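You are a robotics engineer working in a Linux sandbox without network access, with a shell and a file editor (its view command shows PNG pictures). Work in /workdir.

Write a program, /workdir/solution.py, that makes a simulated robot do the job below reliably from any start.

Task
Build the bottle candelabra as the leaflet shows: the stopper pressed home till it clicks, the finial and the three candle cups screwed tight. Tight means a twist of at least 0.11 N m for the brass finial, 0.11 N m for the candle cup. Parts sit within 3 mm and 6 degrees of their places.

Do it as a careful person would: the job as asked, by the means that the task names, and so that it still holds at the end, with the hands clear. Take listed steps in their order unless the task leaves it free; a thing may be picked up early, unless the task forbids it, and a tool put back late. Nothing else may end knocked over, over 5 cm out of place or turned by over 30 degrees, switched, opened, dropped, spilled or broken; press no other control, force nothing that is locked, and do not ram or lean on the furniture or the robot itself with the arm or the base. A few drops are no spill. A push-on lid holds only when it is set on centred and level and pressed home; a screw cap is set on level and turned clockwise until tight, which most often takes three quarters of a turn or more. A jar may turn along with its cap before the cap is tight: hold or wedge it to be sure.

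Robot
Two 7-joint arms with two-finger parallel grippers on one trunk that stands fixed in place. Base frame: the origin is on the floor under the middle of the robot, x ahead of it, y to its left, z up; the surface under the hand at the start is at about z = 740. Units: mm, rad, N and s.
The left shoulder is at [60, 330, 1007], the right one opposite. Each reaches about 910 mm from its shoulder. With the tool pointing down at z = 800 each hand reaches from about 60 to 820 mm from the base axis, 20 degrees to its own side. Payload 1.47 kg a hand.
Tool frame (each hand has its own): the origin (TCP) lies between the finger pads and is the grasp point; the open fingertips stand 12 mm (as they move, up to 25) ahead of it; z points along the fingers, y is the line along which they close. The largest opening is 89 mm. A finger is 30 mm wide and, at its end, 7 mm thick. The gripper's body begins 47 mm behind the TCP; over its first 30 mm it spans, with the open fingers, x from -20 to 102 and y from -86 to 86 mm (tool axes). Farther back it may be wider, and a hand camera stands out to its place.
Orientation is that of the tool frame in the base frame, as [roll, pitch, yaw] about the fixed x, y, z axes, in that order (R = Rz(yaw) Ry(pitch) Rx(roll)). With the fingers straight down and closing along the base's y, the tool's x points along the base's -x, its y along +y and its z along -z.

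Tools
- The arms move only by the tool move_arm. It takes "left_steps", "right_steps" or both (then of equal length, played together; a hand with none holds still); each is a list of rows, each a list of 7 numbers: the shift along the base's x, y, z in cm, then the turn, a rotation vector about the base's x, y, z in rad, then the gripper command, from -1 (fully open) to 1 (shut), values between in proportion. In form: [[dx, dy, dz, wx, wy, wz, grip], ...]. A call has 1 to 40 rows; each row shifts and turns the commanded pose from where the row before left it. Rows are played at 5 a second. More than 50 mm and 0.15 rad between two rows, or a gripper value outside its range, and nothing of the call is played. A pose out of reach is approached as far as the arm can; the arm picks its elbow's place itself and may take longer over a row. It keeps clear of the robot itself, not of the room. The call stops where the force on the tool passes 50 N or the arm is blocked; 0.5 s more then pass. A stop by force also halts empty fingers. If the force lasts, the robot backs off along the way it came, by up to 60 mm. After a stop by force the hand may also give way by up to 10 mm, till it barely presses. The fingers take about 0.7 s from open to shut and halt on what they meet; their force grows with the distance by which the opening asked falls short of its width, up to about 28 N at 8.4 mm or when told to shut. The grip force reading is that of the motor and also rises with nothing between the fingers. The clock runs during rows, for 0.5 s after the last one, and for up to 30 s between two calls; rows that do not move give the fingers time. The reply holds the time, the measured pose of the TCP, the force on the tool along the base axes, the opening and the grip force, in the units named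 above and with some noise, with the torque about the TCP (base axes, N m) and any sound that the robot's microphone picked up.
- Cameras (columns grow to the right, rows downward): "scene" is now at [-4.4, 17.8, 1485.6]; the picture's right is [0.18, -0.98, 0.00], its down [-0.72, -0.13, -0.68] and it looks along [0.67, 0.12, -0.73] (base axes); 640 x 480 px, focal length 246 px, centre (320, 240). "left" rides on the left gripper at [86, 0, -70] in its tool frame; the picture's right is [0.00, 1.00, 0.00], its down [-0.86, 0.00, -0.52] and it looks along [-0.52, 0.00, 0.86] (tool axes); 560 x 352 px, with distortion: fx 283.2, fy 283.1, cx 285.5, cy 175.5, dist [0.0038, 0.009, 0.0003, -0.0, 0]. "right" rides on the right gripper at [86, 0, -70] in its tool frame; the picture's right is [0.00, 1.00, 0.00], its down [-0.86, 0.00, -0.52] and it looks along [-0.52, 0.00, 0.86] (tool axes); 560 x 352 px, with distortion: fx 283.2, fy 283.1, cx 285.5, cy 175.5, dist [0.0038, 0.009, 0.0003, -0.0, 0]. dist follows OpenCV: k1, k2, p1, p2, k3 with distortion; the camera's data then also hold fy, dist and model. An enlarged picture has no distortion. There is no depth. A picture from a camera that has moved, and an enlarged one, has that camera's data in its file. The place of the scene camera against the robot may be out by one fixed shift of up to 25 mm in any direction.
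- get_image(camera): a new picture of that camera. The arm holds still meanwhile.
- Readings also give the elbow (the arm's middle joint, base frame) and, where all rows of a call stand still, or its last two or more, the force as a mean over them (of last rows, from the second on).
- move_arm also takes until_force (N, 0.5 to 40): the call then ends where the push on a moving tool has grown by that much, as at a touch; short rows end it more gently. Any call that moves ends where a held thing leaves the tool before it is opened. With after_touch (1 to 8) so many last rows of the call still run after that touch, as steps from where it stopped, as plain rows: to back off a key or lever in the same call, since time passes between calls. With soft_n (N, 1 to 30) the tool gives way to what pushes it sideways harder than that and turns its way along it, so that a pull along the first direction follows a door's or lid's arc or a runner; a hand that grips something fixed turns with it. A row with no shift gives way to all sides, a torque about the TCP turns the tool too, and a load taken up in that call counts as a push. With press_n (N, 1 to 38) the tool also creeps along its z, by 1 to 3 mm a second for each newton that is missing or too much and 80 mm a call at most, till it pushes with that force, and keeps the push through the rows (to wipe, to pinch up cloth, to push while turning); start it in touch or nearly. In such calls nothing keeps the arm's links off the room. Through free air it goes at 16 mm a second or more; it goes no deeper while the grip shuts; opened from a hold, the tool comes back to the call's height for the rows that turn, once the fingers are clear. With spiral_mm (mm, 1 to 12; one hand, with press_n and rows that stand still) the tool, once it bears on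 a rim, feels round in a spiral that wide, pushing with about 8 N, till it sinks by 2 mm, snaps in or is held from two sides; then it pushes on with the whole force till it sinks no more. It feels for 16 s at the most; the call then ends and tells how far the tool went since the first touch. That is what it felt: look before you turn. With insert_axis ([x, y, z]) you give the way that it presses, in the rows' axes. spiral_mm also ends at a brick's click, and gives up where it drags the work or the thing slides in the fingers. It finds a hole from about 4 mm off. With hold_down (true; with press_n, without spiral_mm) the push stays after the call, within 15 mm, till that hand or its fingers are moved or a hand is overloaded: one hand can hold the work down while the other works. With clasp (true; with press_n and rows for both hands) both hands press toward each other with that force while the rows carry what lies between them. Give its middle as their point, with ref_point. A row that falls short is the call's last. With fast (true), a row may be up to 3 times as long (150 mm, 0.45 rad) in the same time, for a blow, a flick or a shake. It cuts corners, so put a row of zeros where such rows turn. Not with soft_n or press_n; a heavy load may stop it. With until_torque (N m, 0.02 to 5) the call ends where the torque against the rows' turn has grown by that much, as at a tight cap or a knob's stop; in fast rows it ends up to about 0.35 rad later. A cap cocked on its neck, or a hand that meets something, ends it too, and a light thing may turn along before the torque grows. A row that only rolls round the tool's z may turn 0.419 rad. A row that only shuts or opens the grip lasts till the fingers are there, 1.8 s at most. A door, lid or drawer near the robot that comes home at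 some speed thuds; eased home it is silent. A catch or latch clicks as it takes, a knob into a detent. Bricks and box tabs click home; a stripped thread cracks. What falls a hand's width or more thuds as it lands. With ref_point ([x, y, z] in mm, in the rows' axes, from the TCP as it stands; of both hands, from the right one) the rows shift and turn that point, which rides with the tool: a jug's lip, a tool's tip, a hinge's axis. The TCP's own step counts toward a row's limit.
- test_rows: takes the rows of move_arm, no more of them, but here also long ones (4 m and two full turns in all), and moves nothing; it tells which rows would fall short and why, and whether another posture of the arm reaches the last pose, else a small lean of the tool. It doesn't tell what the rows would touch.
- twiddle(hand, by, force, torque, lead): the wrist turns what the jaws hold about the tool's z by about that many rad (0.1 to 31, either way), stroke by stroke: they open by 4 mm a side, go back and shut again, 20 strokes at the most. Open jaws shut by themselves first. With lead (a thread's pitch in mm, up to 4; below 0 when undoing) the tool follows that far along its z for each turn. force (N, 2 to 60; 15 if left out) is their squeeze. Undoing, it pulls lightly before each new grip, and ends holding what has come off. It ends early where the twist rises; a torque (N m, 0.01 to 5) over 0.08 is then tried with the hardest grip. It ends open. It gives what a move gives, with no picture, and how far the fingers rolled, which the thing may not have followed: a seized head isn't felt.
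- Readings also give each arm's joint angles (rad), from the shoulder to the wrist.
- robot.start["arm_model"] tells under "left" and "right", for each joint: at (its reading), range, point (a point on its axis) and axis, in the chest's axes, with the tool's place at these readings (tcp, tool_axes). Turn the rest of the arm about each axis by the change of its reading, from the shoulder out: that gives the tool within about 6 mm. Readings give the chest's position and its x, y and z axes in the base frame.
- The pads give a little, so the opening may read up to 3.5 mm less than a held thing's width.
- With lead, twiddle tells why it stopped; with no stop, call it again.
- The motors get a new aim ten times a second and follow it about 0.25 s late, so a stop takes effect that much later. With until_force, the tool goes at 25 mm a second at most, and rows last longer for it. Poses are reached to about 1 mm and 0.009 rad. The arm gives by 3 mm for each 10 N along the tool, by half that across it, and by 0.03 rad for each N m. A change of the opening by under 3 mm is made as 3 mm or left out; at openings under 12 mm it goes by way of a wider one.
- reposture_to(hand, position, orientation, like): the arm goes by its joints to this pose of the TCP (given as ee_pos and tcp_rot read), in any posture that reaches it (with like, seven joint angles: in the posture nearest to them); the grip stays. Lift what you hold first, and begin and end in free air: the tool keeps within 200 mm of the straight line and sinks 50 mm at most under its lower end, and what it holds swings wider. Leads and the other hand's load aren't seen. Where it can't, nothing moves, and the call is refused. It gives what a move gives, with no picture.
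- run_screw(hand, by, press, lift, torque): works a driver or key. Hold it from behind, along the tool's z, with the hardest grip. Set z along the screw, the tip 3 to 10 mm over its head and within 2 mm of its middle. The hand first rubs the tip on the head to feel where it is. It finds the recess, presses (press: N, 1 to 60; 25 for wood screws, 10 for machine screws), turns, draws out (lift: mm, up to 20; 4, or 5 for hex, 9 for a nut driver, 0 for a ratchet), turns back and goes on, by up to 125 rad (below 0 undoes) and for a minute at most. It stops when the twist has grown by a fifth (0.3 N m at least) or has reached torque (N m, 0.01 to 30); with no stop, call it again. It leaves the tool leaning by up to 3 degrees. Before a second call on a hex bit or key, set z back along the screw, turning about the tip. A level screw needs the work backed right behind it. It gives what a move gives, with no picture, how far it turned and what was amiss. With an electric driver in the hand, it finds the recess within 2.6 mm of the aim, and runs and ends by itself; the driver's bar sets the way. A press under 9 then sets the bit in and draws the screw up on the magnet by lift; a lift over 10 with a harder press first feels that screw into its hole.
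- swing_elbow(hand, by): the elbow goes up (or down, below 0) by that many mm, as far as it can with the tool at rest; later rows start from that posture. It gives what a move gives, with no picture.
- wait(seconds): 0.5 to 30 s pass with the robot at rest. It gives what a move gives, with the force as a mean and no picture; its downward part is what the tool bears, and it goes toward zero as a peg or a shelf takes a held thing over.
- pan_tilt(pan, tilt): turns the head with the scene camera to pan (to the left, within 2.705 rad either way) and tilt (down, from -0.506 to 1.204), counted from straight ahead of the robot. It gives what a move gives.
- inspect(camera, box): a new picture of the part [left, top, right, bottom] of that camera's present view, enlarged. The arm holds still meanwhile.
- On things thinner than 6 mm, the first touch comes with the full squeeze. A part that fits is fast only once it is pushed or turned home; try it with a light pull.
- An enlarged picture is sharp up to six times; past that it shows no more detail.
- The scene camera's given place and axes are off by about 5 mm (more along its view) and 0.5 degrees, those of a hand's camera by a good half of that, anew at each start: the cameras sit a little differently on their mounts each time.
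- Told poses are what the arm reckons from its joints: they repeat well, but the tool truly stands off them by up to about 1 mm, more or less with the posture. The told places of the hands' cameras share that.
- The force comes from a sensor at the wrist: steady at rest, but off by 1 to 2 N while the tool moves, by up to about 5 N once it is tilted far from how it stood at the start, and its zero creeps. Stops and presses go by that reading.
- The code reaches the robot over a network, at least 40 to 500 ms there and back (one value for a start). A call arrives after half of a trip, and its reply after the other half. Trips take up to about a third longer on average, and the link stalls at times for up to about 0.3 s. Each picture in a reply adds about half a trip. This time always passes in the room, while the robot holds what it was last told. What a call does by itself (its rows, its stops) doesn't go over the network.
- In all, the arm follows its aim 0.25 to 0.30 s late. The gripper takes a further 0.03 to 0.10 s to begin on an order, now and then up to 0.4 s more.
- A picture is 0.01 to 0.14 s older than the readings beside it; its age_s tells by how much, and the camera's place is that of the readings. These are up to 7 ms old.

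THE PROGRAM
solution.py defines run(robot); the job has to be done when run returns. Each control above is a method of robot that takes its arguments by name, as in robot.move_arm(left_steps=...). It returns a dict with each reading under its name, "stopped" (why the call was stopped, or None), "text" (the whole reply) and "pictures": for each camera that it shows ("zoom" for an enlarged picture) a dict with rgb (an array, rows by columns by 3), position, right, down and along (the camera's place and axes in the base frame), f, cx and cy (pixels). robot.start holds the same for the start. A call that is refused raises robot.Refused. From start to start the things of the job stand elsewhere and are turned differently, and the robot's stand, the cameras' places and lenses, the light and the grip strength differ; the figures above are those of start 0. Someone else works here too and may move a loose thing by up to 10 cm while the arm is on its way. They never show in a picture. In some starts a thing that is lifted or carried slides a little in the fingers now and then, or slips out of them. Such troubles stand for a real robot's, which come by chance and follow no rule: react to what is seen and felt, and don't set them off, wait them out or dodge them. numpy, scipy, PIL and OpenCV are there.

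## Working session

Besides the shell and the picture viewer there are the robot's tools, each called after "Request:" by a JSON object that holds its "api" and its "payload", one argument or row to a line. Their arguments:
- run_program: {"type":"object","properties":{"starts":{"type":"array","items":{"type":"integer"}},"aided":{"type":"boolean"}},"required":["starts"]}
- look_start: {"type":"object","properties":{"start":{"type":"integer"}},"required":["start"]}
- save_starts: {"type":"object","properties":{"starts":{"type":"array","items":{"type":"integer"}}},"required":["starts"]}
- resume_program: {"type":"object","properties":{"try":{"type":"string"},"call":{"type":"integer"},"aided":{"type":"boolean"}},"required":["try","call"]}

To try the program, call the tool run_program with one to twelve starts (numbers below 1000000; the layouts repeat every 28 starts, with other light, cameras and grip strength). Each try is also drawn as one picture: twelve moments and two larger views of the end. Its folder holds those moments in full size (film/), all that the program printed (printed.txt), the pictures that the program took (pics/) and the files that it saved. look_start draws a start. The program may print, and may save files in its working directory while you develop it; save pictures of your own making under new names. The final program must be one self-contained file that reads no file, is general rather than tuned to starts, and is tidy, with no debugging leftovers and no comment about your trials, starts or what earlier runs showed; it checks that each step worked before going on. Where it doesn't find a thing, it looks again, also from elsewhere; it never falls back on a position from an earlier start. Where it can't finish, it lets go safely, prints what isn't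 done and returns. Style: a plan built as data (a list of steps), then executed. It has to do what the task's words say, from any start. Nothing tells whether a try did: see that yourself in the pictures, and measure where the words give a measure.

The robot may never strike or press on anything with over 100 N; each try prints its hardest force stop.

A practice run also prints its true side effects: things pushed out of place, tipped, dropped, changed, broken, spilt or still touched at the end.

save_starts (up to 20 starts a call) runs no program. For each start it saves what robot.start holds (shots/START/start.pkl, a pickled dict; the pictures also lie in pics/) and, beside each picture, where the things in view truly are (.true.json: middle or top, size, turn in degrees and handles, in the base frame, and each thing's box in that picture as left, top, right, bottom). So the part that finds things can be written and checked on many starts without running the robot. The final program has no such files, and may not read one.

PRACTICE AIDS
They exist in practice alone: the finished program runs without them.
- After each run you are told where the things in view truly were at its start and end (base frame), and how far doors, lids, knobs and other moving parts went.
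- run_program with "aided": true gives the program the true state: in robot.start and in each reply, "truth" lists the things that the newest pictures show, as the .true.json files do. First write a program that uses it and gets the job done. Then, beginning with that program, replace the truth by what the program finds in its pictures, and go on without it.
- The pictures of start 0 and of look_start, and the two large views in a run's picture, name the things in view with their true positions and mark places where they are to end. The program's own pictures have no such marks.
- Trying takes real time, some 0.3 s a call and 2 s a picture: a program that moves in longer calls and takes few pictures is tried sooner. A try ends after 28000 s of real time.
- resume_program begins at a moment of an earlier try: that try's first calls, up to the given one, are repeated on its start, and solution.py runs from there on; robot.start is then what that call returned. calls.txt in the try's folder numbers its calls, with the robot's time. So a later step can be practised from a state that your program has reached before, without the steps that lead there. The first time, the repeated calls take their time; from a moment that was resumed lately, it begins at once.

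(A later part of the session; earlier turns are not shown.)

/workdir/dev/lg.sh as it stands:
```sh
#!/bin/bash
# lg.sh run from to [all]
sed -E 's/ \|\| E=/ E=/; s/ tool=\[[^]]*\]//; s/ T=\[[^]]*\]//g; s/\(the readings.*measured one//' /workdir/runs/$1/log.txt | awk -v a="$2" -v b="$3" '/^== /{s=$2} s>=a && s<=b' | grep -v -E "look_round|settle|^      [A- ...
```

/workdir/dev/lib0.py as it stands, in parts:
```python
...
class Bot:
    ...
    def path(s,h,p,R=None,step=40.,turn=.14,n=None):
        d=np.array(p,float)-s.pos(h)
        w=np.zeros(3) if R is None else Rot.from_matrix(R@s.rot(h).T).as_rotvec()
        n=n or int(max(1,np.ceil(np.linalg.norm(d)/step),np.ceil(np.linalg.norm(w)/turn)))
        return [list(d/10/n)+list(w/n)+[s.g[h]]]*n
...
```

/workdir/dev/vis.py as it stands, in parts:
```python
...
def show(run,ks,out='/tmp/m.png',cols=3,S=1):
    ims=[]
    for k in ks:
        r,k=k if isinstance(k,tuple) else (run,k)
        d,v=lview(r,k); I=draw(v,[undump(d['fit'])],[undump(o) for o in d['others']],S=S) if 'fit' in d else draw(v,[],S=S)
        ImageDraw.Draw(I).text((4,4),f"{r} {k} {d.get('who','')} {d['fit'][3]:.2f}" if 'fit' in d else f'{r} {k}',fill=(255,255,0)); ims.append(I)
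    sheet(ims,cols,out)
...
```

```bash
cd /workdir && W=200 dev/lg.sh 033_start19 6 6 | head -80
```

```text
== 6 start the finial on its thread (call 88, t 160)
#89 [169] _play l25 p=[570.2 132.9 827.6] e=[0.3 0.8 0.4] az=-147.9/-148 t=0.1 F=[0.1 -0.3 -0.2] w=45.2  
   L17 pick_up FINIAL m=0.93 p=[570.5 135.4 748.7] d=[0.6 3.3 0.2] lean=0.4 yaw=-0.0 | true [570 135] z[749 781] yaw 0.0 tilt 0
#91 [171] _play l1 p=[570.9 135.8 827.6] e=[0.4 0.4 0.3] az=-147.9/-148 t=0.1 F=[-0.1 -0.1 -0.4] w=45.2  
#92 [172] _play l1 p=[570.9 135.8 827.6] e=[0.4 0.4 0.3] az=-148.4/-148 t=0.1 F=[0.1 0.0 -0.3] w=45.2  
#93 [172] _play l1 p=[570.0 135.7 826.4] e=[-0.5 0.3 -0.9] az=-148.4/-148 t=0.1 F=[0.0 0.0 0.0] w=45.2  
#94 [173] _play l1 p=[570.0 135.1 828.0] e=[-0.5 -0.3 0.7] az=-147.9/-148 t=-0.4 F=[0.1 0.1 0.2] w=45.2  
#95 [176] _play l11 p=[570.3 135.4 776.6] e=[-0.2 -0.0 -0.7] az=-148.4/-148 t=0.1 F=[0.0 -0.1 0.4] w=45.2  
   L18 pick_up FINIAL m=0.89 p=[569.7 135.5 748.0] d=[-0.9 0.1 -0.7] lean=0.5 yaw=-0.0 | true [570 135] z[749 781] yaw 0.0 tilt 0
#97 [179] _play l1 p=[570.6 134.9 776.7] e=[0.1 -0.5 -0.6] az=-148.4/-148 t=0.1 F=[0.0 -0.1 0.3] w=21.3  
#98 [180] _play l3 p=[571.5 135.3 827.6] e=[1.0 -0.1 0.3] az=-148.4/-148 t=0.1 F=[0.3 0.2 -0.5] w=21.3   | true [571 135] z[799 831] yaw -1.0 tilt 0
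   DROP in row 9 of 27 at [595.2 126.5 992.1]
#99 [183] _play l12 p=[602.2 124.1 1000.8] e=[0.9 -0.1 -0.3] az=-120.5/-120 t=0.1 F=[-0.2 0.1 0.0] w=29.6  heard: thud  | true [597 125] z[749 781] yaw -11.0 tilt 0
#100 [185] _play l2 p=[602.1 124.1 1000.7] e=[0.8 -0.1 -0.4] az=-120.6/-120 t=0.1 F=[-0.2 -0.1 0.0] w=0.0   | true [597 125] z[749 781] yaw -11.0 tilt 0
   MISHAP the part slipped out of the fingers
#101 [186] _play l1 p=[602.1 124.1 1000.7] e=[0.8 -0.1 -0.4] az=-120.6/-120 t=0.1 F=[-0.1 0.0 -0.1] w=23.9  
#102 [191] _play l20 p=[680.9 469.6 959.7] e=[0.9 -0.4 -0.3] az=13.1/13 t=25.3 F=[0.3 -0.7 -0.5] w=23.9  
#104 [196] _play r14 p=[657.0 13.7 1089.0] e=[-0.0 -1.6 -0.8] az=62.4/63 t=42.1 F=[0.0 -0.5 0.1] w=88.7  
   L19 look_over BRACKET m=0.90 p=[686.3 69.1 919.9] d=[0.8 -1.3 -0.9] lean=0.0 yaw=0.2 | true [686 70] z[920 958] yaw -90.0 tilt 0
#106 [204] _play r14 p=[680.4 -401.6 958.6] e=[0.4 -1.6 -1.4] az=-5.9/-6 t=25.0 F=[0.2 -0.7 0.1] w=88.7  
#108 [209] _play l15 p=[623.2 63.6 1030.6] e=[0.1 0.3 0.5] az=7.3/8 t=41.6 F=[0.6 -1.3 -0.9] w=88.7  
   L20 look_over FINIAL m=0.36 FAIL p=[679.5 69.0 948.9] d=[-5.1 -2.3 12.1] lean=0.2 yaw=0.0 | true [597 125] z[749 781] yaw -11.0 tilt 0
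#110 [214] _play l10 p=[647.0 120.5 1030.8] e=[0.1 -0.1 0.7] az=-52.7/-52 t=41.8 F=[1.1 1.1 -1.4] w=88.7  
   L21 look_over FINIAL m=0.63 p=[682.1 75.4 951.7] d=[-2.5 4.0 14.9] lean=0.0 yaw=-0.0 | true [597 125] z[749 781] yaw -11.0 tilt 0
#112 [220] _play l12 p=[680.4 470.4 959.6] e=[0.4 0.4 -0.4] az=13.0/13 t=24.6 F=[0.3 -0.7 -0.5] w=88.7  
#114 [222] _play l1 p=[680.1 469.8 959.6] e=[-0.3 0.2 -0.5] az=12.9/13 t=25.0 F=[0.6 -1.0 -0.3] w=88.7  
#119 [228] _play r1 p=[680.3 -400.0 960.3] e=[0.1 -0.4 -0.3] az=-5.9/-6 t=25.0 F=[0.3 -0.3 -0.2] w=88.7  
#124 [265] _play l14 p=[536.9 113.1 842.0] e=[-0.1 -0.3 0.1] az=8.9/9 t=42.0 F=[0.6 -1.3 -0.7] w=88.7  
   L22 look_over FINIAL m=0.87 p=[596.5 124.8 748.0] d=[-1.7 1.7 -0.6] lean=0.3 yaw=-0.0 | true [597 125] z[749 781] yaw -11.0 tilt 0
   SURVEY (S8) cpu 31
      PAN m=1.00 p=[575.7 -143.8 748.9] lean=0 yaw=0 | true [575 -143] z[749 760] yaw 0.0 tilt 0
#126 [273] _play l15 p=[566.1 158.3 831.0] e=[-0.0 -0.2 0.0] az=-47.9/-48 t=41.7 F=[1.1 0.5 -1.3] w=45.6  
#127 [276] swing_elbow left p=[566.4 157.1 831.9]
   L23 pick_up FINIAL m=0.84 p=[596.6 123.9 748.8] d=[0.1 -1.0 0.1] lean=0.2 yaw=-0.0 | true [597 125] z[749 781] yaw -11.0 tilt 0
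#129 [278] _play l1 p=[566.3 158.3 829.6] e=[0.1 0.8 -1.5] az=-47.9/-48 t=41.7 F=[1.1 0.5 -1.1] w=45.6  
#130 [278] _play l1 p=[565.9 157.2 832.1] e=[-0.3 -0.3 1.0] az=-47.9/-48 t=42.0 F=[0.8 0.6 -1.2] w=45.6  
#131 [279] _play l1 p=[566.1 158.5 830.8] e=[-0.1 1.0 -0.3] az=-47.9/-48 t=42.3 F=[0.9 0.4 -1.4] w=45.6  
#132 [280] _play l1 p=[566.1 157.0 830.5] e=[-0.1 -0.5 -0.6] az=-47.9/-48 t=42.0 F=[1.3 0.2 -1.1] w=45.6  
#133 [284] _play l13 p=[593.0 128.5 781.5] e=[-0.0 0.7 0.4] az=-47.8/-48 t=42.0 F=[1.1 0.4 -0.8] w=45.6  
   L24 pick_up FINIAL m=0.84 p=[596.8 125.6 747.9] d=[0.2 1.7 -0.9] lean=0.5 yaw=-0.0 | true [597 125] z[749 781] yaw -11.0 tilt 0
#135 [286] _play l1 p=[592.9 128.5 781.7] e=[-0.1 0.7 0.6] az=-47.9/-48 t=42.0 F=[1.5 0.9 -0.5] w=20.7  
#136 [287] _play l4 p=[565.9 157.3 830.5] e=[-0.3 -0.2 -0.6] az=-47.9/-48 t=41.9 F=[1.2 0.2 -1.6] w=20.7   | true [569 153] z[798 830] yaw -11.0 tilt 0
   L25 fetch FINIAL m=0.91 p=[569.3 154.0 796.2] d=[-0.5 -0.4 -0.5] lean=0.9 yaw=0.0 | true [569 154] z[798 830] yaw -11.0 tilt 0
#138 [296] _play l22 p=[669.9 255.6 808.7] e=[0.0 0.0 -0.2] az=-6.7/-7 t=42.6 F=[0.8 -0.9 -1.4] w=20.7   | true [675 255] z[776 808] yaw 30.0 tilt 1
#139 [299] _play l13 p=[670.1 255.4 783.1] e=[0.2 -0.2 0.2] az=-6.7/-7 t=42.6 F=[0.9 -1.0 -1.1] w=20.7   | true [675 255] z[750 782] yaw 30.0 tilt 1
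#140 [300] _play l1 p=[670.2 255.4 783.3] e=[0.3 -0.2 0.4] az=-6.7/-7 t=42.6 F=[1.0 -1.1 -0.6] w=32.5  
#141 [304] _play l12 p=[675.1 255.1 827.7] e=[-0.1 -0.0 0.2] az=-14.3/-14 t=0.1 F=[0.3 -0.2 0.2] w=45.2  
   L26 pick_up FINIAL m=0.97 p=[675.4 255.0 748.6] d=[0.2 -0.2 -0.2] lean=0.4 yaw=41.1 | true [675 255] z[749 781] yaw 29.0 tilt 0
#143 [305] _play l1 p=[675.0 255.1 827.6] e=[-0.4 0.2 0.4] az=-14.3/-14 t=0.1 F=[0.2 -0.2 0.1] w=45.2  
#144 [306] _play l1 p=[675.9 255.4 826.6] e=[0.5 0.5 -0.6] az=-13.8/-14 t=0.1 F=[0.2 -0.2 0.1] w=45.2  
#145 [307] _play l1 p=[675.2 253.9 828.0] e=[-0.2 -1.0 0.8] az=-13.8/-14 t=-0.3 F=[0.4 -0.3 0.3] w=45.2  
#146 [308] _play l1 p=[674.8 255.3 826.6] e=[-0.6 0.4 -0.6] az=-13.8/-14 t=0.1 F=[0.3 -0.4 0.3] w=45.2  
#147 [311] _play l10 p=[675.9 255.3 777.2] e=[0.5 0.4 -0.0] az=-13.8/-14 t=0.1 F=[0.2 -0.2 0.2] w=45.2  
   L27 pick_up FINIAL m=0.87 p=[675.8 254.9 748.6] d=[0.4 -0.1 -0.0] lean=0.5 yaw=41.1 | true [675 255] z[749 781] yaw 29.0 tilt 0
#149 [313] _play l1 p=[676.3 255.4 777.6] e=[0.9 0.5 0.4] az=-14.3/-14 t=-0.3 F=[0.0 -0.3 0.1] w=21.7  
#150 [314] _play l3 p=[675.6 254.6 827.3] e=[0.2 -0.3 0.1] az=-14.3/-14 t=-0.3 F=[0.6 -0.4 -0.3] w=21.7   | true [675 254] z[799 831] yaw 29.0 tilt 0
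#151 [319] _play l19 p=[669.8 99.1 984.4] e=[0.6 0.3 0.6] az=-59.4/-59 t=-0.6 F=[0.4 -0.4 -0.3] w=21.7   | true [669 99] z[956 988] yaw -16.0 tilt 0
#152 [326] _play r23 p=[559.6 70.1 848.0] e=[-0.0 -0.9 -1.0] az=0.0/0 t=75.2 F=[-0.1 -0.8 0.0] w=88.7  
   L28 steady BOTTLE m=0.87 p=[686.2 69.2 758.1] d=[1.6 -2.2 -0.9] lean=0.3 yaw=0.0 | true [686 69] z[759 909] yaw -12.0 tilt 0
#154 [329] _play r7 p=[683.8 68.4 812.5] e=[0.8 -0.8 -0.6] az=0.0/0 t=75.2 F=[-0.2 -0.8 0.0] w=88.7  
#155 [330] _play r1 p=[682.4 69.4 812.7] e=[-0.6 0.2 -0.4] az=-0.0/0 t=74.7 F=[-0.1 -0.8 0.1] w=88.7  
#156 [331] _play r1 p=[683.0 69.2 813.6] e=[0.0 -0.0 0.5] az=0.4/0 t=75.1 F=[0.1 -0.5 0.3] w=88.7  
#157 [333] _play r1 p=[682.8 69.2 813.2] e=[-0.2 0.0 -0.4] az=0.3/0 t=75.0 F=[-0.3 -0.6 -0.3] w=57.2  
   L29 line_up FINIAL m=0.83 p=[669.5 99.4 954.8] d=[0.3 0.6 -0.4] lean=0.3 yaw=-4.0 | true [669 99] z[955 987] yaw -16.0 tilt 0
   L30 line_up STOPPER m=0.83 p=[685.8 69.8 887.1] d=[1.2 -1.6 0.1] lean=0.5 yaw=-0.0 | true [686 69] z[887 943] yaw 2.0 tilt 0
#160 [337] _play l2 p=[686.9 69.9 984.8] e=[0.9 0.5 0.6] az=-59.9/-60 t=-0.9 F=[0.1 0.1 0.0] w=21.7   | true [686 70] z[956 988] yaw -17.0 tilt 1
#161 [338] _play l1 p=[686.9 69.1 976.7] e=[0.9 -0.3 1.0] az=-59.9/-60 t=-0.9 F=[0.8 -0.5 -0.1] w=21.7   | true [686 70] z[948 980] yaw -17.0 tilt 1
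#162 [338] _play l1 p=[685.8 69.3 974.6] e=[-0.2 -0.1 -1.1] az=-59.4/-60 t=-1.0 F=[0.6 -0.2 -0.3] w=21.7   | true [685 70] z[946 978] yaw -16.0 tilt 1
#163 [339] _play l1 p=[685.7 69.0 976.0] e=[-0.3 -0.4 0.3] az=-59.4/-60 t=-0.9 F=[0.5 -0.4 -0.4] w=21.7   | true [685 70] z[947 980] yaw -16.0 tilt 1
#164 [340] _play l1 p=[686.5 70.4 976.2] e=[0.5 1.0 0.5] az=-59.9/-60 t=-0.7 F=[0.4 -0.7 0.1] w=21.7   | true [686 71] z[947 980] yaw -17.0 tilt 0
#165 [342] _play l3 p=[685.7 69.1 971.3] e=[-0.3 -0.3 -0.9] az=-59.3/-60 t=-0.9 F=[0.6 -0.5 -2.1] w=21.7   | true [685 69] z[942 975] yaw -18.0 tilt 0
#166 [343] _play l1 p=[685.7 69.1 971.3] e=[-0.3 -0.3 0.1] az=-59.3/-60 t=-0.9 F=[0.4 -0.7 -2.3] w=21.7   | true [685 69] z[942 975] yaw -18.0 tilt 0
#167 [345] _play l1 p=[685.6 69.1 971.3] e=[-0.4 -0.3 1.1] az=-59.3/-60 t=-0.8 F=[0.9 -0.5 1.7] w=21.7   | true [685 69] z[942 975] yaw -18.0 tilt 0
#168 [349] _play l16 p=[684.3 69.4 970.8] e=[0.1 -0.0 0.9] az=-177.6/-178 t=-1.0 F=[2.4 -0.7 3.4] w=21.7   | true [685 69] z[942 974] yaw -136.0 tilt 0
#169 [350] _play l2 p=[684.4 69.3 970.8] e=[0.2 -0.1 -2.1] az=-177.6/-178 t=-1.0 F=[1.5 -0.6 -0.8] w=21.7   | true [685 69] z[942 974] yaw -136.0 tilt 0
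#170 [352] _play l2 p=[684.7 69.6 972.4] e=[0.5 0.2 -3.5] az=-177.6/-178 t=-0.9 F=[1.6 -0.8 -6.5] w=21.3   | true [685 69] z[944 976] yaw -136.0 tilt 0
#171 [352] _play l1 p=[685.3 69.3 970.7] e=[0.6 -0.3 -1.7] az=-177.6/-178 t=-1.0 F=[0.9 -0.4 -4.8] w=21.3   | true [685 69] z[942 974] yaw -137.0 tilt 0
#172 [354] _play l1 p=[684.4 69.4 971.6] e=[-0.3 -0.2 -0.8] az=-177.6/-178 t=-1.0 F=[0.4 -0.4 0.1] w=33.6  
   L31 set_on FINIAL m=0.88 p=[685.6 69.1 941.2] d=[-0.7 -0.3 -0.1] lean=0.2 yaw=-122.1 | true [686 69] z[942 974] yaw -137.0 tilt 0
```

```bash
cd /workdir && W=175 dev/lg.sh 033_start19 12 16 | grep -v -E "^#.* [lr]1 .*w=(88|4[0-9]\.|3[3-9]\.)" | grep -E "^==|DROP|MISHAP|^   L|SURVEY|^      |thud|true" | grep -v -E "BRACKET|line_up|steady" | sed -E 's/ e=\[[^]]*\]//; s/ F=\[[^]]*\]//' | awk '!/^#/ || (NR>0 && $0 ~ /z\[7/)' | head -120
```

```text
== 12 start cup 1 on its thread (call 419, t 989)
   L73 pick_up CUP m=0.99 p=[647.4 -74.9 748.6] d=[1.7 1.1 0.0] lean=0.2 yaw=-0.1 | true [647 -75] z[749 782] yaw 0.0 tilt 0
   L74 pick_up CUP m=0.99 p=[647.2 -74.6 748.7] d=[-0.2 0.3 0.1] lean=0.1 yaw=-0.1 | true [647 -75] z[749 782] yaw 0.0 tilt 0
#429 [1005] _play r3 p=[643.3 -78.3 841.1] az=53.4/53 t=42.0 w=25.6   | true [646 -74] z[799 832] yaw 0.0 tilt 0
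   DROP in row 6 of 19 at [649.3 -73.2 985.8]
#430 [1008] _play r9 p=[659.2 -60.9 1001.7] az=55.0/55 t=41.9 w=34.0  heard: thud  | true [677 -82] z[744 780] yaw 57.0 tilt 90
#431 [1010] _play r2 p=[659.2 -61.1 1001.7] az=55.0/55 t=42.0 w=0.0   | true [677 -82] z[744 780] yaw 57.0 tilt 90
   MISHAP the part slipped out of the fingers
   L76 look_over CUP m=0.21 FAIL p=[762.1 68.2 950.9] d=[4.1 0.2 -0.1] lean=0.0 yaw=-0.5 | true [677 -82] z[744 780] yaw 57.0 tilt 90
   L77 look_over CUP m=0.16 FAIL p=[758.8 64.1 950.1] d=[0.8 -3.9 -0.9] lean=0.0 yaw=-0.5 | true [677 -82] z[744 780] yaw 57.0 tilt 90
   L78 look_over CUP m=0.56 FAIL p=[663.8 -71.6 759.9] d=[1.6 -1.1 -0.9] lean=89.8 yaw=-18.8 | true [677 -82] z[744 780] yaw 57.0 tilt 90
   L79 look_over CUP m=0.53 FAIL p=[589.8 581.7 776.9] d=[0.1 2.2 8.7] lean=93.7 yaw=6.1 | true [677 -82] z[744 780] yaw 57.0 tilt 90
   L80 look_over CUP m=0.30 FAIL p=[762.7 528.8 768.8] d=[31.7 -10.9 10.0] lean=100.0 yaw=151.8 | true [677 -82] z[744 780] yaw 57.0 tilt 90
   L81 look_over CUP m=0.66 p=[663.6 -71.7 759.1] d=[0.9 0.4 -0.1] lean=89.9 yaw=-22.5 | true [677 -82] z[744 780] yaw 57.0 tilt 90
   L82 look_over CUP m=0.66 p=[663.9 -72.4 759.8] d=[2.3 1.2 -3.1] lean=89.8 yaw=-23.2 | true [677 -82] z[744 780] yaw 57.0 tilt 90
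   L83 look_over CUP m=0.42 FAIL p=[482.8 419.3 761.9] d=[4.3 5.9 1.5] lean=94.6 yaw=-10.9 | true [677 -82] z[744 780] yaw 57.0 tilt 90
   L84 look_over CUP m=0.43 FAIL p=[453.3 456.0 724.2] d=[-35.8 8.3 -36.9] lean=78.4 yaw=-171.0 | true [677 -82] z[744 780] yaw 57.0 tilt 90
   L85 look_over CUP m=0.59 p=[439.1 -61.6 770.7] d=[0.0 -4.4 13.0] lean=78.4 yaw=0.1 | true [647 -145] z[749 782] yaw 0.0 tilt 0
   SURVEY (S36) cpu 113
   L86 pick_up CUP m=0.95 p=[647.4 -145.1 748.9] d=[1.3 1.1 0.2] lean=0.3 yaw=-0.1 | true [647 -145] z[749 782] yaw 0.0 tilt 0
   L87 pick_up CUP m=0.98 p=[647.5 -144.9 748.6] d=[0.1 0.1 -0.3] lean=0.2 yaw=-0.1 | true [647 -145] z[749 782] yaw 0.0 tilt 0
#512 [1238] _play r3 p=[643.2 -149.6 842.4] az=47.5/47 t=42.0 w=25.3   | true [647 -145] z[799 833] yaw 0.0 tilt 0
   L91 set_on CUP m=1.00 p=[758.4 69.7 954.8] d=[-0.4 0.3 0.1] lean=0.3 yaw=-57.9 | true [758 70] z[955 988] yaw -57.0 tilt 0
== 14 start cup 2 on its thread (call 533, t 1271)
   L92 pick_up CUP m=0.99 p=[647.4 -214.7 748.6] d=[1.2 1.5 -0.0] lean=0.2 yaw=0.0 | true [647 -215] z[749 782] yaw 0.0 tilt 0
   L93 pick_up CUP m=0.97 p=[647.3 -215.0 748.2] d=[-0.1 -0.3 -0.3] lean=0.2 yaw=0.0 | true [647 -215] z[749 782] yaw 0.0 tilt 0
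   DROP in row 7 of 15 at [640.8 -49.5 1020.3]
   MISHAP the part slipped out of the fingers
   L95 look_over CUP m=0.24 FAIL p=[651.1 132.0 957.8] d=[0.0 -0.4 6.8] lean=0.0 yaw=-0.4 | true [758 70] z[955 988] yaw -57.0 tilt 0
   L96 look_over CUP m=0.25 FAIL p=[652.0 128.8 951.2] d=[1.0 -3.6 0.2] lean=0.0 yaw=-0.4 | true [758 70] z[955 988] yaw -57.0 tilt 0
   L97 look_over CUP m=0.36 FAIL p=[676.8 -91.3 776.9] d=[1.4 -1.8 28.3] lean=166.6 yaw=179.3 | true [677 -82] z[744 780] yaw 57.0 tilt 90
   L98 look_over CUP m=0.63 p=[664.1 -72.4 759.6] d=[1.6 0.7 -0.5] lean=89.7 yaw=-5.6 | true [677 -82] z[744 780] yaw 57.0 tilt 90
   L99 look_over CUP m=0.67 p=[632.8 -17.4 759.3] d=[1.3 1.3 -1.4] lean=89.8 yaw=-170.7 | true [622 -5] z[745 779] yaw 36.0 tilt 90
   L100 look_over CUP m=0.54 FAIL p=[590.1 575.2 776.8] d=[-0.6 -6.0 10.3] lean=93.3 yaw=6.9 | true [758 70] z[955 988] yaw -57.0 tilt 0
   L101 look_over CUP m=0.37 FAIL p=[733.3 541.1 757.3] d=[1.2 0.6 -1.5] lean=80.2 yaw=-27.7 | true [758 70] z[955 988] yaw -57.0 tilt 0
   L102 look_over CUP m=0.65 p=[663.7 -72.2 759.7] d=[1.0 0.4 0.5] lean=89.8 yaw=-41.7 | true [677 -82] z[744 780] yaw 57.0 tilt 90
   L103 look_over CUP m=0.64 p=[664.0 -71.8 760.0] d=[1.5 1.4 -1.4] lean=89.8 yaw=-17.3 | true [677 -82] z[744 780] yaw 57.0 tilt 90
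   L104 look_over CUP m=0.36 FAIL p=[485.4 427.4 776.2] d=[4.0 3.8 15.9] lean=95.4 yaw=-7.8 | true [622 -5] z[745 779] yaw 36.0 tilt 90
   L105 look_over CUP m=0.46 FAIL p=[451.4 456.1 733.5] d=[-37.5 8.2 -26.2] lean=78.4 yaw=-175.0 | true [622 -5] z[745 779] yaw 36.0 tilt 90
   L106 look_over CUP m=0.59 p=[439.2 -59.8 768.5] d=[0.1 -1.4 10.4] lean=78.2 yaw=0.0 | true [622 -5] z[745 779] yaw 36.0 tilt 90
   SURVEY (S48) cpu 117
      CUP m=0.67 p=[632.8 -17.4 761.9] lean=90 yaw=-171 | true [622 -5] z[745 779] yaw 36.0 tilt 90
   L107 pick_up CUP m=0.64 p=[632.2 -18.4 761.9] d=[-0.6 -0.9 0.1] lean=90.1 yaw=-134.7 | true [622 -5] z[745 779] yaw 36.0 tilt 90
   L108 pick_up CUP m=0.66 p=[632.5 -17.9 760.2] d=[0.3 0.4 -1.7] lean=90.0 yaw=-148.8 | true [622 -5] z[745 779] yaw 36.0 tilt 90
#636 [1558] _play r5 p=[553.2 -56.3 828.1] az=36.7/37 t=42.2 w=32.9   | true [557 -53] z[795 829] yaw 36.0 tilt 90
   L109 fetch CUP m=0.82 p=[567.6 -66.6 813.0] d=[0.1 0.2 2.6] lean=91.2 yaw=-70.7 | true [557 -53] z[795 829] yaw 36.0 tilt 90
#638 [1566] _play r28 p=[570.4 -155.7 803.4] az=99.3/99 t=41.8 w=32.9   | true [569 -151] z[770 804] yaw 99.0 tilt 90
#639 [1570] _play r13 p=[570.9 -155.6 778.4] az=99.3/99 t=41.8 w=32.9   | true [570 -150] z[745 779] yaw 99.0 tilt 90
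   L110 pick_up CUP m=0.63 p=[585.6 -144.2 763.4] d=[-1.1 3.4 0.1] lean=92.4 yaw=-9.7 | true [569 -147] z[748 776] yaw 99.0 tilt 90
   L111 pick_up CUP m=0.77 p=[586.2 -144.0 762.4] d=[0.6 0.2 -1.0] lean=90.2 yaw=-68.1 | true [569 -147] z[748 776] yaw 99.0 tilt 90
#647 [1585] _play r3 p=[549.3 -150.4 826.2] az=9.5/9 t=55.1 w=25.6   | true [569 -147] z[798 826] yaw 100.0 tilt 90
   L112 fetch CUP m=0.78 p=[586.4 -144.2 810.0] d=[0.2 -0.5 -2.5] lean=89.6 yaw=-105.2 | true [569 -147] z[798 826] yaw 100.0 tilt 90
#649 [1594] _play r29 p=[581.1 -190.7 812.7] az=-43.5/-44 t=-33.1 w=25.6   | true [571 -181] z[774 808] yaw 38.0 tilt 2
#651 [1599] _play r14 p=[581.6 -190.6 787.1] az=-43.6/-44 t=-33.2 w=25.6   | true [571 -181] z[749 783] yaw 38.0 tilt 2
   L113 pick_up CUP m=0.98 p=[571.9 -180.5 748.8] d=[1.0 -0.5 -0.2] lean=0.2 yaw=137.0 | true [572 -181] z[749 782] yaw 38.0 tilt 0
   L114 pick_up CUP m=0.99 p=[571.6 -180.2 748.8] d=[-0.3 0.3 -0.0] lean=0.2 yaw=137.0 | true [572 -181] z[749 782] yaw 38.0 tilt 0
#659 [1613] _play r3 p=[567.6 -184.4 840.7] az=46.5/46 t=42.2 w=25.6   | true [571 -181] z[799 832] yaw 38.0 tilt 0
   L118 set_on CUP m=1.00 p=[650.5 132.9 954.7] d=[-1.7 0.5 -0.6] lean=0.2 yaw=73.5 | true [651 133] z[955 988] yaw -26.0 tilt 0
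== 16 start cup 3 on its thread (call 681, t 1649)
   MISHAP no cup is to be seen
   L120 look_over CUP m=0.64 p=[663.6 -71.2 759.5] d=[1.5 -0.2 -1.8] lean=89.9 yaw=-9.7 | true [677 -82] z[744 780] yaw 57.0 tilt 90
   L121 look_over CUP m=0.31 FAIL p=[762.2 528.8 771.3] d=[31.3 -9.5 12.1] lean=99.8 yaw=151.1 | true [650 133] z[955 988] yaw -26.0 tilt 0
   L122 look_over CUP m=0.53 FAIL p=[589.4 576.5 786.1] d=[-1.1 -5.1 20.0] lean=92.9 yaw=-1.0 | true [650 133] z[955 988] yaw -26.0 tilt 0
   L123 look_over CUP m=0.65 p=[663.8 -71.8 759.5] d=[1.2 1.2 -2.0] lean=89.9 yaw=-26.8 | true [677 -82] z[744 780] yaw 57.0 tilt 90
   L124 look_over CUP m=0.56 FAIL p=[732.2 -95.0 759.4] d=[1.6 0.6 5.5] lean=75.2 yaw=11.3 | true [677 -82] z[744 780] yaw 57.0 tilt 90
   L125 look_over CUP m=0.61 p=[664.5 -71.6 759.6] d=[3.0 -1.3 -1.7] lean=89.8 yaw=-16.5 | true [677 -82] z[744 780] yaw 57.0 tilt 90
   L126 look_over CUP m=0.45 FAIL p=[482.5 419.5 786.0] d=[3.7 6.4 24.4] lean=96.8 yaw=-3.7 | true [650 133] z[955 988] yaw -26.0 tilt 0
   L127 look_over CUP m=0.58 p=[438.5 154.8 772.0] d=[-6.8 0.9 14.0] lean=72.3 yaw=0.1 | true [650 133] z[955 988] yaw -26.0 tilt 0
   L128 look_over CUP m=0.40 FAIL p=[453.4 455.8 722.6] d=[-35.8 9.1 -39.0] lean=78.6 yaw=-172.6 | true [650 133] z[955 988] yaw -26.0 tilt 0
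   SURVEY (S60) cpu 117
   MISHAP no cup is to be seen
   L130 look_over CUP m=0.74 p=[663.1 -73.0 758.5] d=[0.3 -2.5 -3.1] lean=89.8 yaw=-4.1 | true [677 -82] z[744 780] yaw 57.0 tilt 90
   SURVEY (S64) cpu 40
      CANDLE m=1.00 p=[722.3 -210.7 748.5] lean=0 yaw=0 | true [725 -210] z[749 819] yaw 0.0 tilt 0
      CUP m=0.74 p=[663.1 -73.0 761.9] lean=90 yaw=-4 | true [677 -82] z[744 780] yaw 57.0 tilt 90
   L131 pick_up CUP m=0.86 p=[662.5 -72.4 761.9] d=[-0.5 0.6 0.0] lean=90.6 yaw=138.3 | true [677 -82] z[744 780] yaw 57.0 tilt 90
   L132 pick_up CUP m=0.87 p=[664.1 -72.7 761.0] d=[1.6 -0.3 -1.0] lean=90.1 yaw=102.9 | true [677 -82] z[744 780] yaw 57.0 tilt 90
#785 [1961] _play r8 p=[542.2 5.4 825.2] az=-33.3/-33 t=54.8 w=25.3   | true [560 -6] z[793 829] yaw 58.0 tilt 90
   L133 fetch CUP m=0.82 p=[546.5 2.4 809.4] d=[-0.7 -1.3 -0.8] lean=90.7 yaw=139.8 | true [560 -6] z[793 830] yaw 58.0 tilt 90
#787 [1972] _play r40 p=[541.5 -142.4 829.6] az=82.2/82 t=46.3 w=25.3   | true [544 -124] z[791 833] yaw -179.0 tilt 99
#788 [1975] _play r8 p=[572.8 -172.7 801.6] az=99.6/99 t=57.4 w=25.3   | true [569 -151] z[769 807] yaw -171.0 tilt 88
#790 [1980] _play r14 p=[574.1 -173.0 775.9] az=99.7/99 t=57.4 w=25.3   | true [570 -151] z[744 782] yaw -171.0 tilt 88
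   L134 pick_up CUP m=0.80 p=[577.9 -166.8 760.4] d=[4.7 0.3 -0.0] lean=89.5 yaw=104.2 | true [574 -150] z[745 779] yaw -170.0 tilt 90
   L135 pick_up CUP m=0.82 p=[577.6 -166.9 761.0] d=[-0.3 -0.1 0.6] lean=89.6 yaw=104.7 | true [574 -150] z[745 779] yaw -170.0 tilt 90
#804 [2009] _play l3 p=[570.3 -131.2 821.1] az=-79.3/-80 t=68.0 w=25.6   | true [574 -150] z[794 828] yaw -170.0 tilt 90
   L136 fetch CUP m=0.90 p=[577.1 -167.3 808.7] d=[-0.5 -0.4 -1.5] lean=89.5 yaw=101.7 | true [574 -150] z[794 828] yaw -170.0 tilt 90
#806 [2017] _play l26 p=[605.5 -112.8 811.3] az=-138.1/-138 t=-21.5 w=25.6   | true [613 -106] z[775 809] yaw 111.0 tilt 1
#807 [2021] _play l13 p=[605.6 -112.7 785.1] az=-138.2/-138 t=-21.5 w=25.6   | true [613 -106] z[749 783] yaw 111.0 tilt 1
   L137 pick_up CUP m=0.99 p=[613.1 -106.4 748.6] d=[-1.6 -1.7 0.3] lean=0.2 yaw=41.9 | true [613 -106] z[749 782] yaw 111.0 tilt 0
   L138 pick_up CUP m=1.00 p=[613.3 -106.2 748.7] d=[0.2 0.3 0.0] lean=0.2 yaw=41.9 | true [613 -106] z[749 782] yaw 111.0 tilt 0
#821 [2049] _play r3 p=[608.0 -106.2 841.1] az=-8.0/-8 t=41.9 w=26.0   | true [613 -107] z[798 831] yaw 111.0 tilt 0
   DROP in row 0 of 16 at [610.6 -97.8 870.2]
#822 [2051] _play r3 p=[615.2 -81.1 928.1] az=13.6/14 t=42.0 w=34.0   | true [612 -104] z[749 782] yaw 113.0 tilt 0
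#823 [2053] _play r2 p=[615.5 -82.2 928.2] az=14.2/14 t=42.0 w=0.0   | true [612 -104] z[749 782] yaw 113.0 tilt 0
   MISHAP the part slipped out of the fingers
   L140 look_over CUP m=0.24 FAIL p=[651.3 3.9 951.9] d=[1.6 -3.9 0.9] lean=0.0 yaw=-0.1 | true [758 70] z[955 988] yaw -57.0 tilt 0
   L141 look_over CUP m=0.18 FAIL p=[650.2 7.3 958.1] d=[0.5 -0.5 7.1] lean=0.0 yaw=-0.1 | true [758 70] z[955 988] yaw -57.0 tilt 0
   L142 look_over CUP m=0.85 p=[611.1 -104.5 748.8] d=[0.3 1.7 0.1] lean=0.4 yaw=0.0 | true [612 -104] z[749 782] yaw 113.0 tilt 0
   SURVEY (S68) cpu 18
   L143 pick_up CUP m=0.97 p=[611.8 -104.4 748.6] d=[0.7 0.0 -0.0] lean=0.3 yaw=0.0 | true [612 -104] z[749 782] yaw 113.0 tilt 0
   L144 pick_up CUP m=1.00 p=[611.6 -104.1 748.6] d=[-0.2 0.3 -0.0] lean=0.2 yaw=0.0 | true [612 -104] z[749 782] yaw 113.0 tilt 0
#856 [2128] _play r3 p=[607.0 -106.1 841.3] az=22.3/22 t=42.0 w=26.0   | true [612 -105] z[799 832] yaw 112.0 tilt 0
   L148 set_on CUP m=1.00 p=[649.8 7.5 954.6] d=[-0.0 -0.1 -0.2] lean=0.1 yaw=-47.6 | true [650 7] z[955 988] yaw 65.0 tilt 0
```

```bash
cd /workdir && sed -n 40,80p dev/vis.py; python3 -c "
import sys; sys.path.insert(0,'dev')
from vis import *
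show('033_start19',[81,99,107,108,110,120],cols=3,S=1)"
```

```text
NOMOUNT=(np.zeros(3),np.eye(3))
NOMINAL=(np.array([86.,0,-70]),np.array([[0,1,0],[-.856,0,-.517],[-.517,0,.856]])/np.array([[1],[np.hypot(.856,.517)],[np.hypot(.856,.517)]]))
def hview(d,h,cam=NOMINAL,fingers=True):
    p,R,w=tcp(d,h); return View(d,p+R@cam[0],cam[1]@R.T,finger_blocks(p,R,w) if fingers else ())
def calib(d,h,cam=NOMINAL):
    p,R,w=tcp(d,h); v=hview(d,h,cam,False); b=best_fit(v,Body(fingertips(w),p,R),(3,3,.3,.3),start=5)
    return ((v.eye-b.p)@b.R,v.axes@b.R),b.match

def undump(t): return t and Body(globals()[t[0]],*t[1:])
NAME={globals()[k]:k for k in 'FOOT BOTTLE STOPPER BRACKET FINIAL PAN CUP CANDLE STUD'.split()}
def lview(run,k):
    d=load(f'/workdir/runs/{run}/L/{k}'); p,R=d['frame']; c=d['camera']
    return d,View(d,p+R@c[0],c[1]@R.T,finger_blocks(p,R,d['width']))
def show(run,ks,out='/tmp/m.png',cols=3,S=1):
    ims=[]
    for k in ks:
        r,k=k if isinstance(k,tuple) else (run,k)
        d,v=lview(r,k); I=draw(v,[undump(d['fit'])],[undump(o) for o in d['others']],S=S) if 'fit' in d else draw(v,[],S=S)
        ImageDraw.Draw(I).text((4,4),f"{r} {k} {d.get('who','')} {d['fit'][3]:.2f}" if 'fit' in d else f'{r} {k}',fill=(255,255,0)); ims.append(I)
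    sheet(ims,cols,out)
def bench():
    b=Bench.__new__(Bench); b.loose,b.homes,b.built,b.anchors,b.steadier=[],[],[],{},None; return b
```

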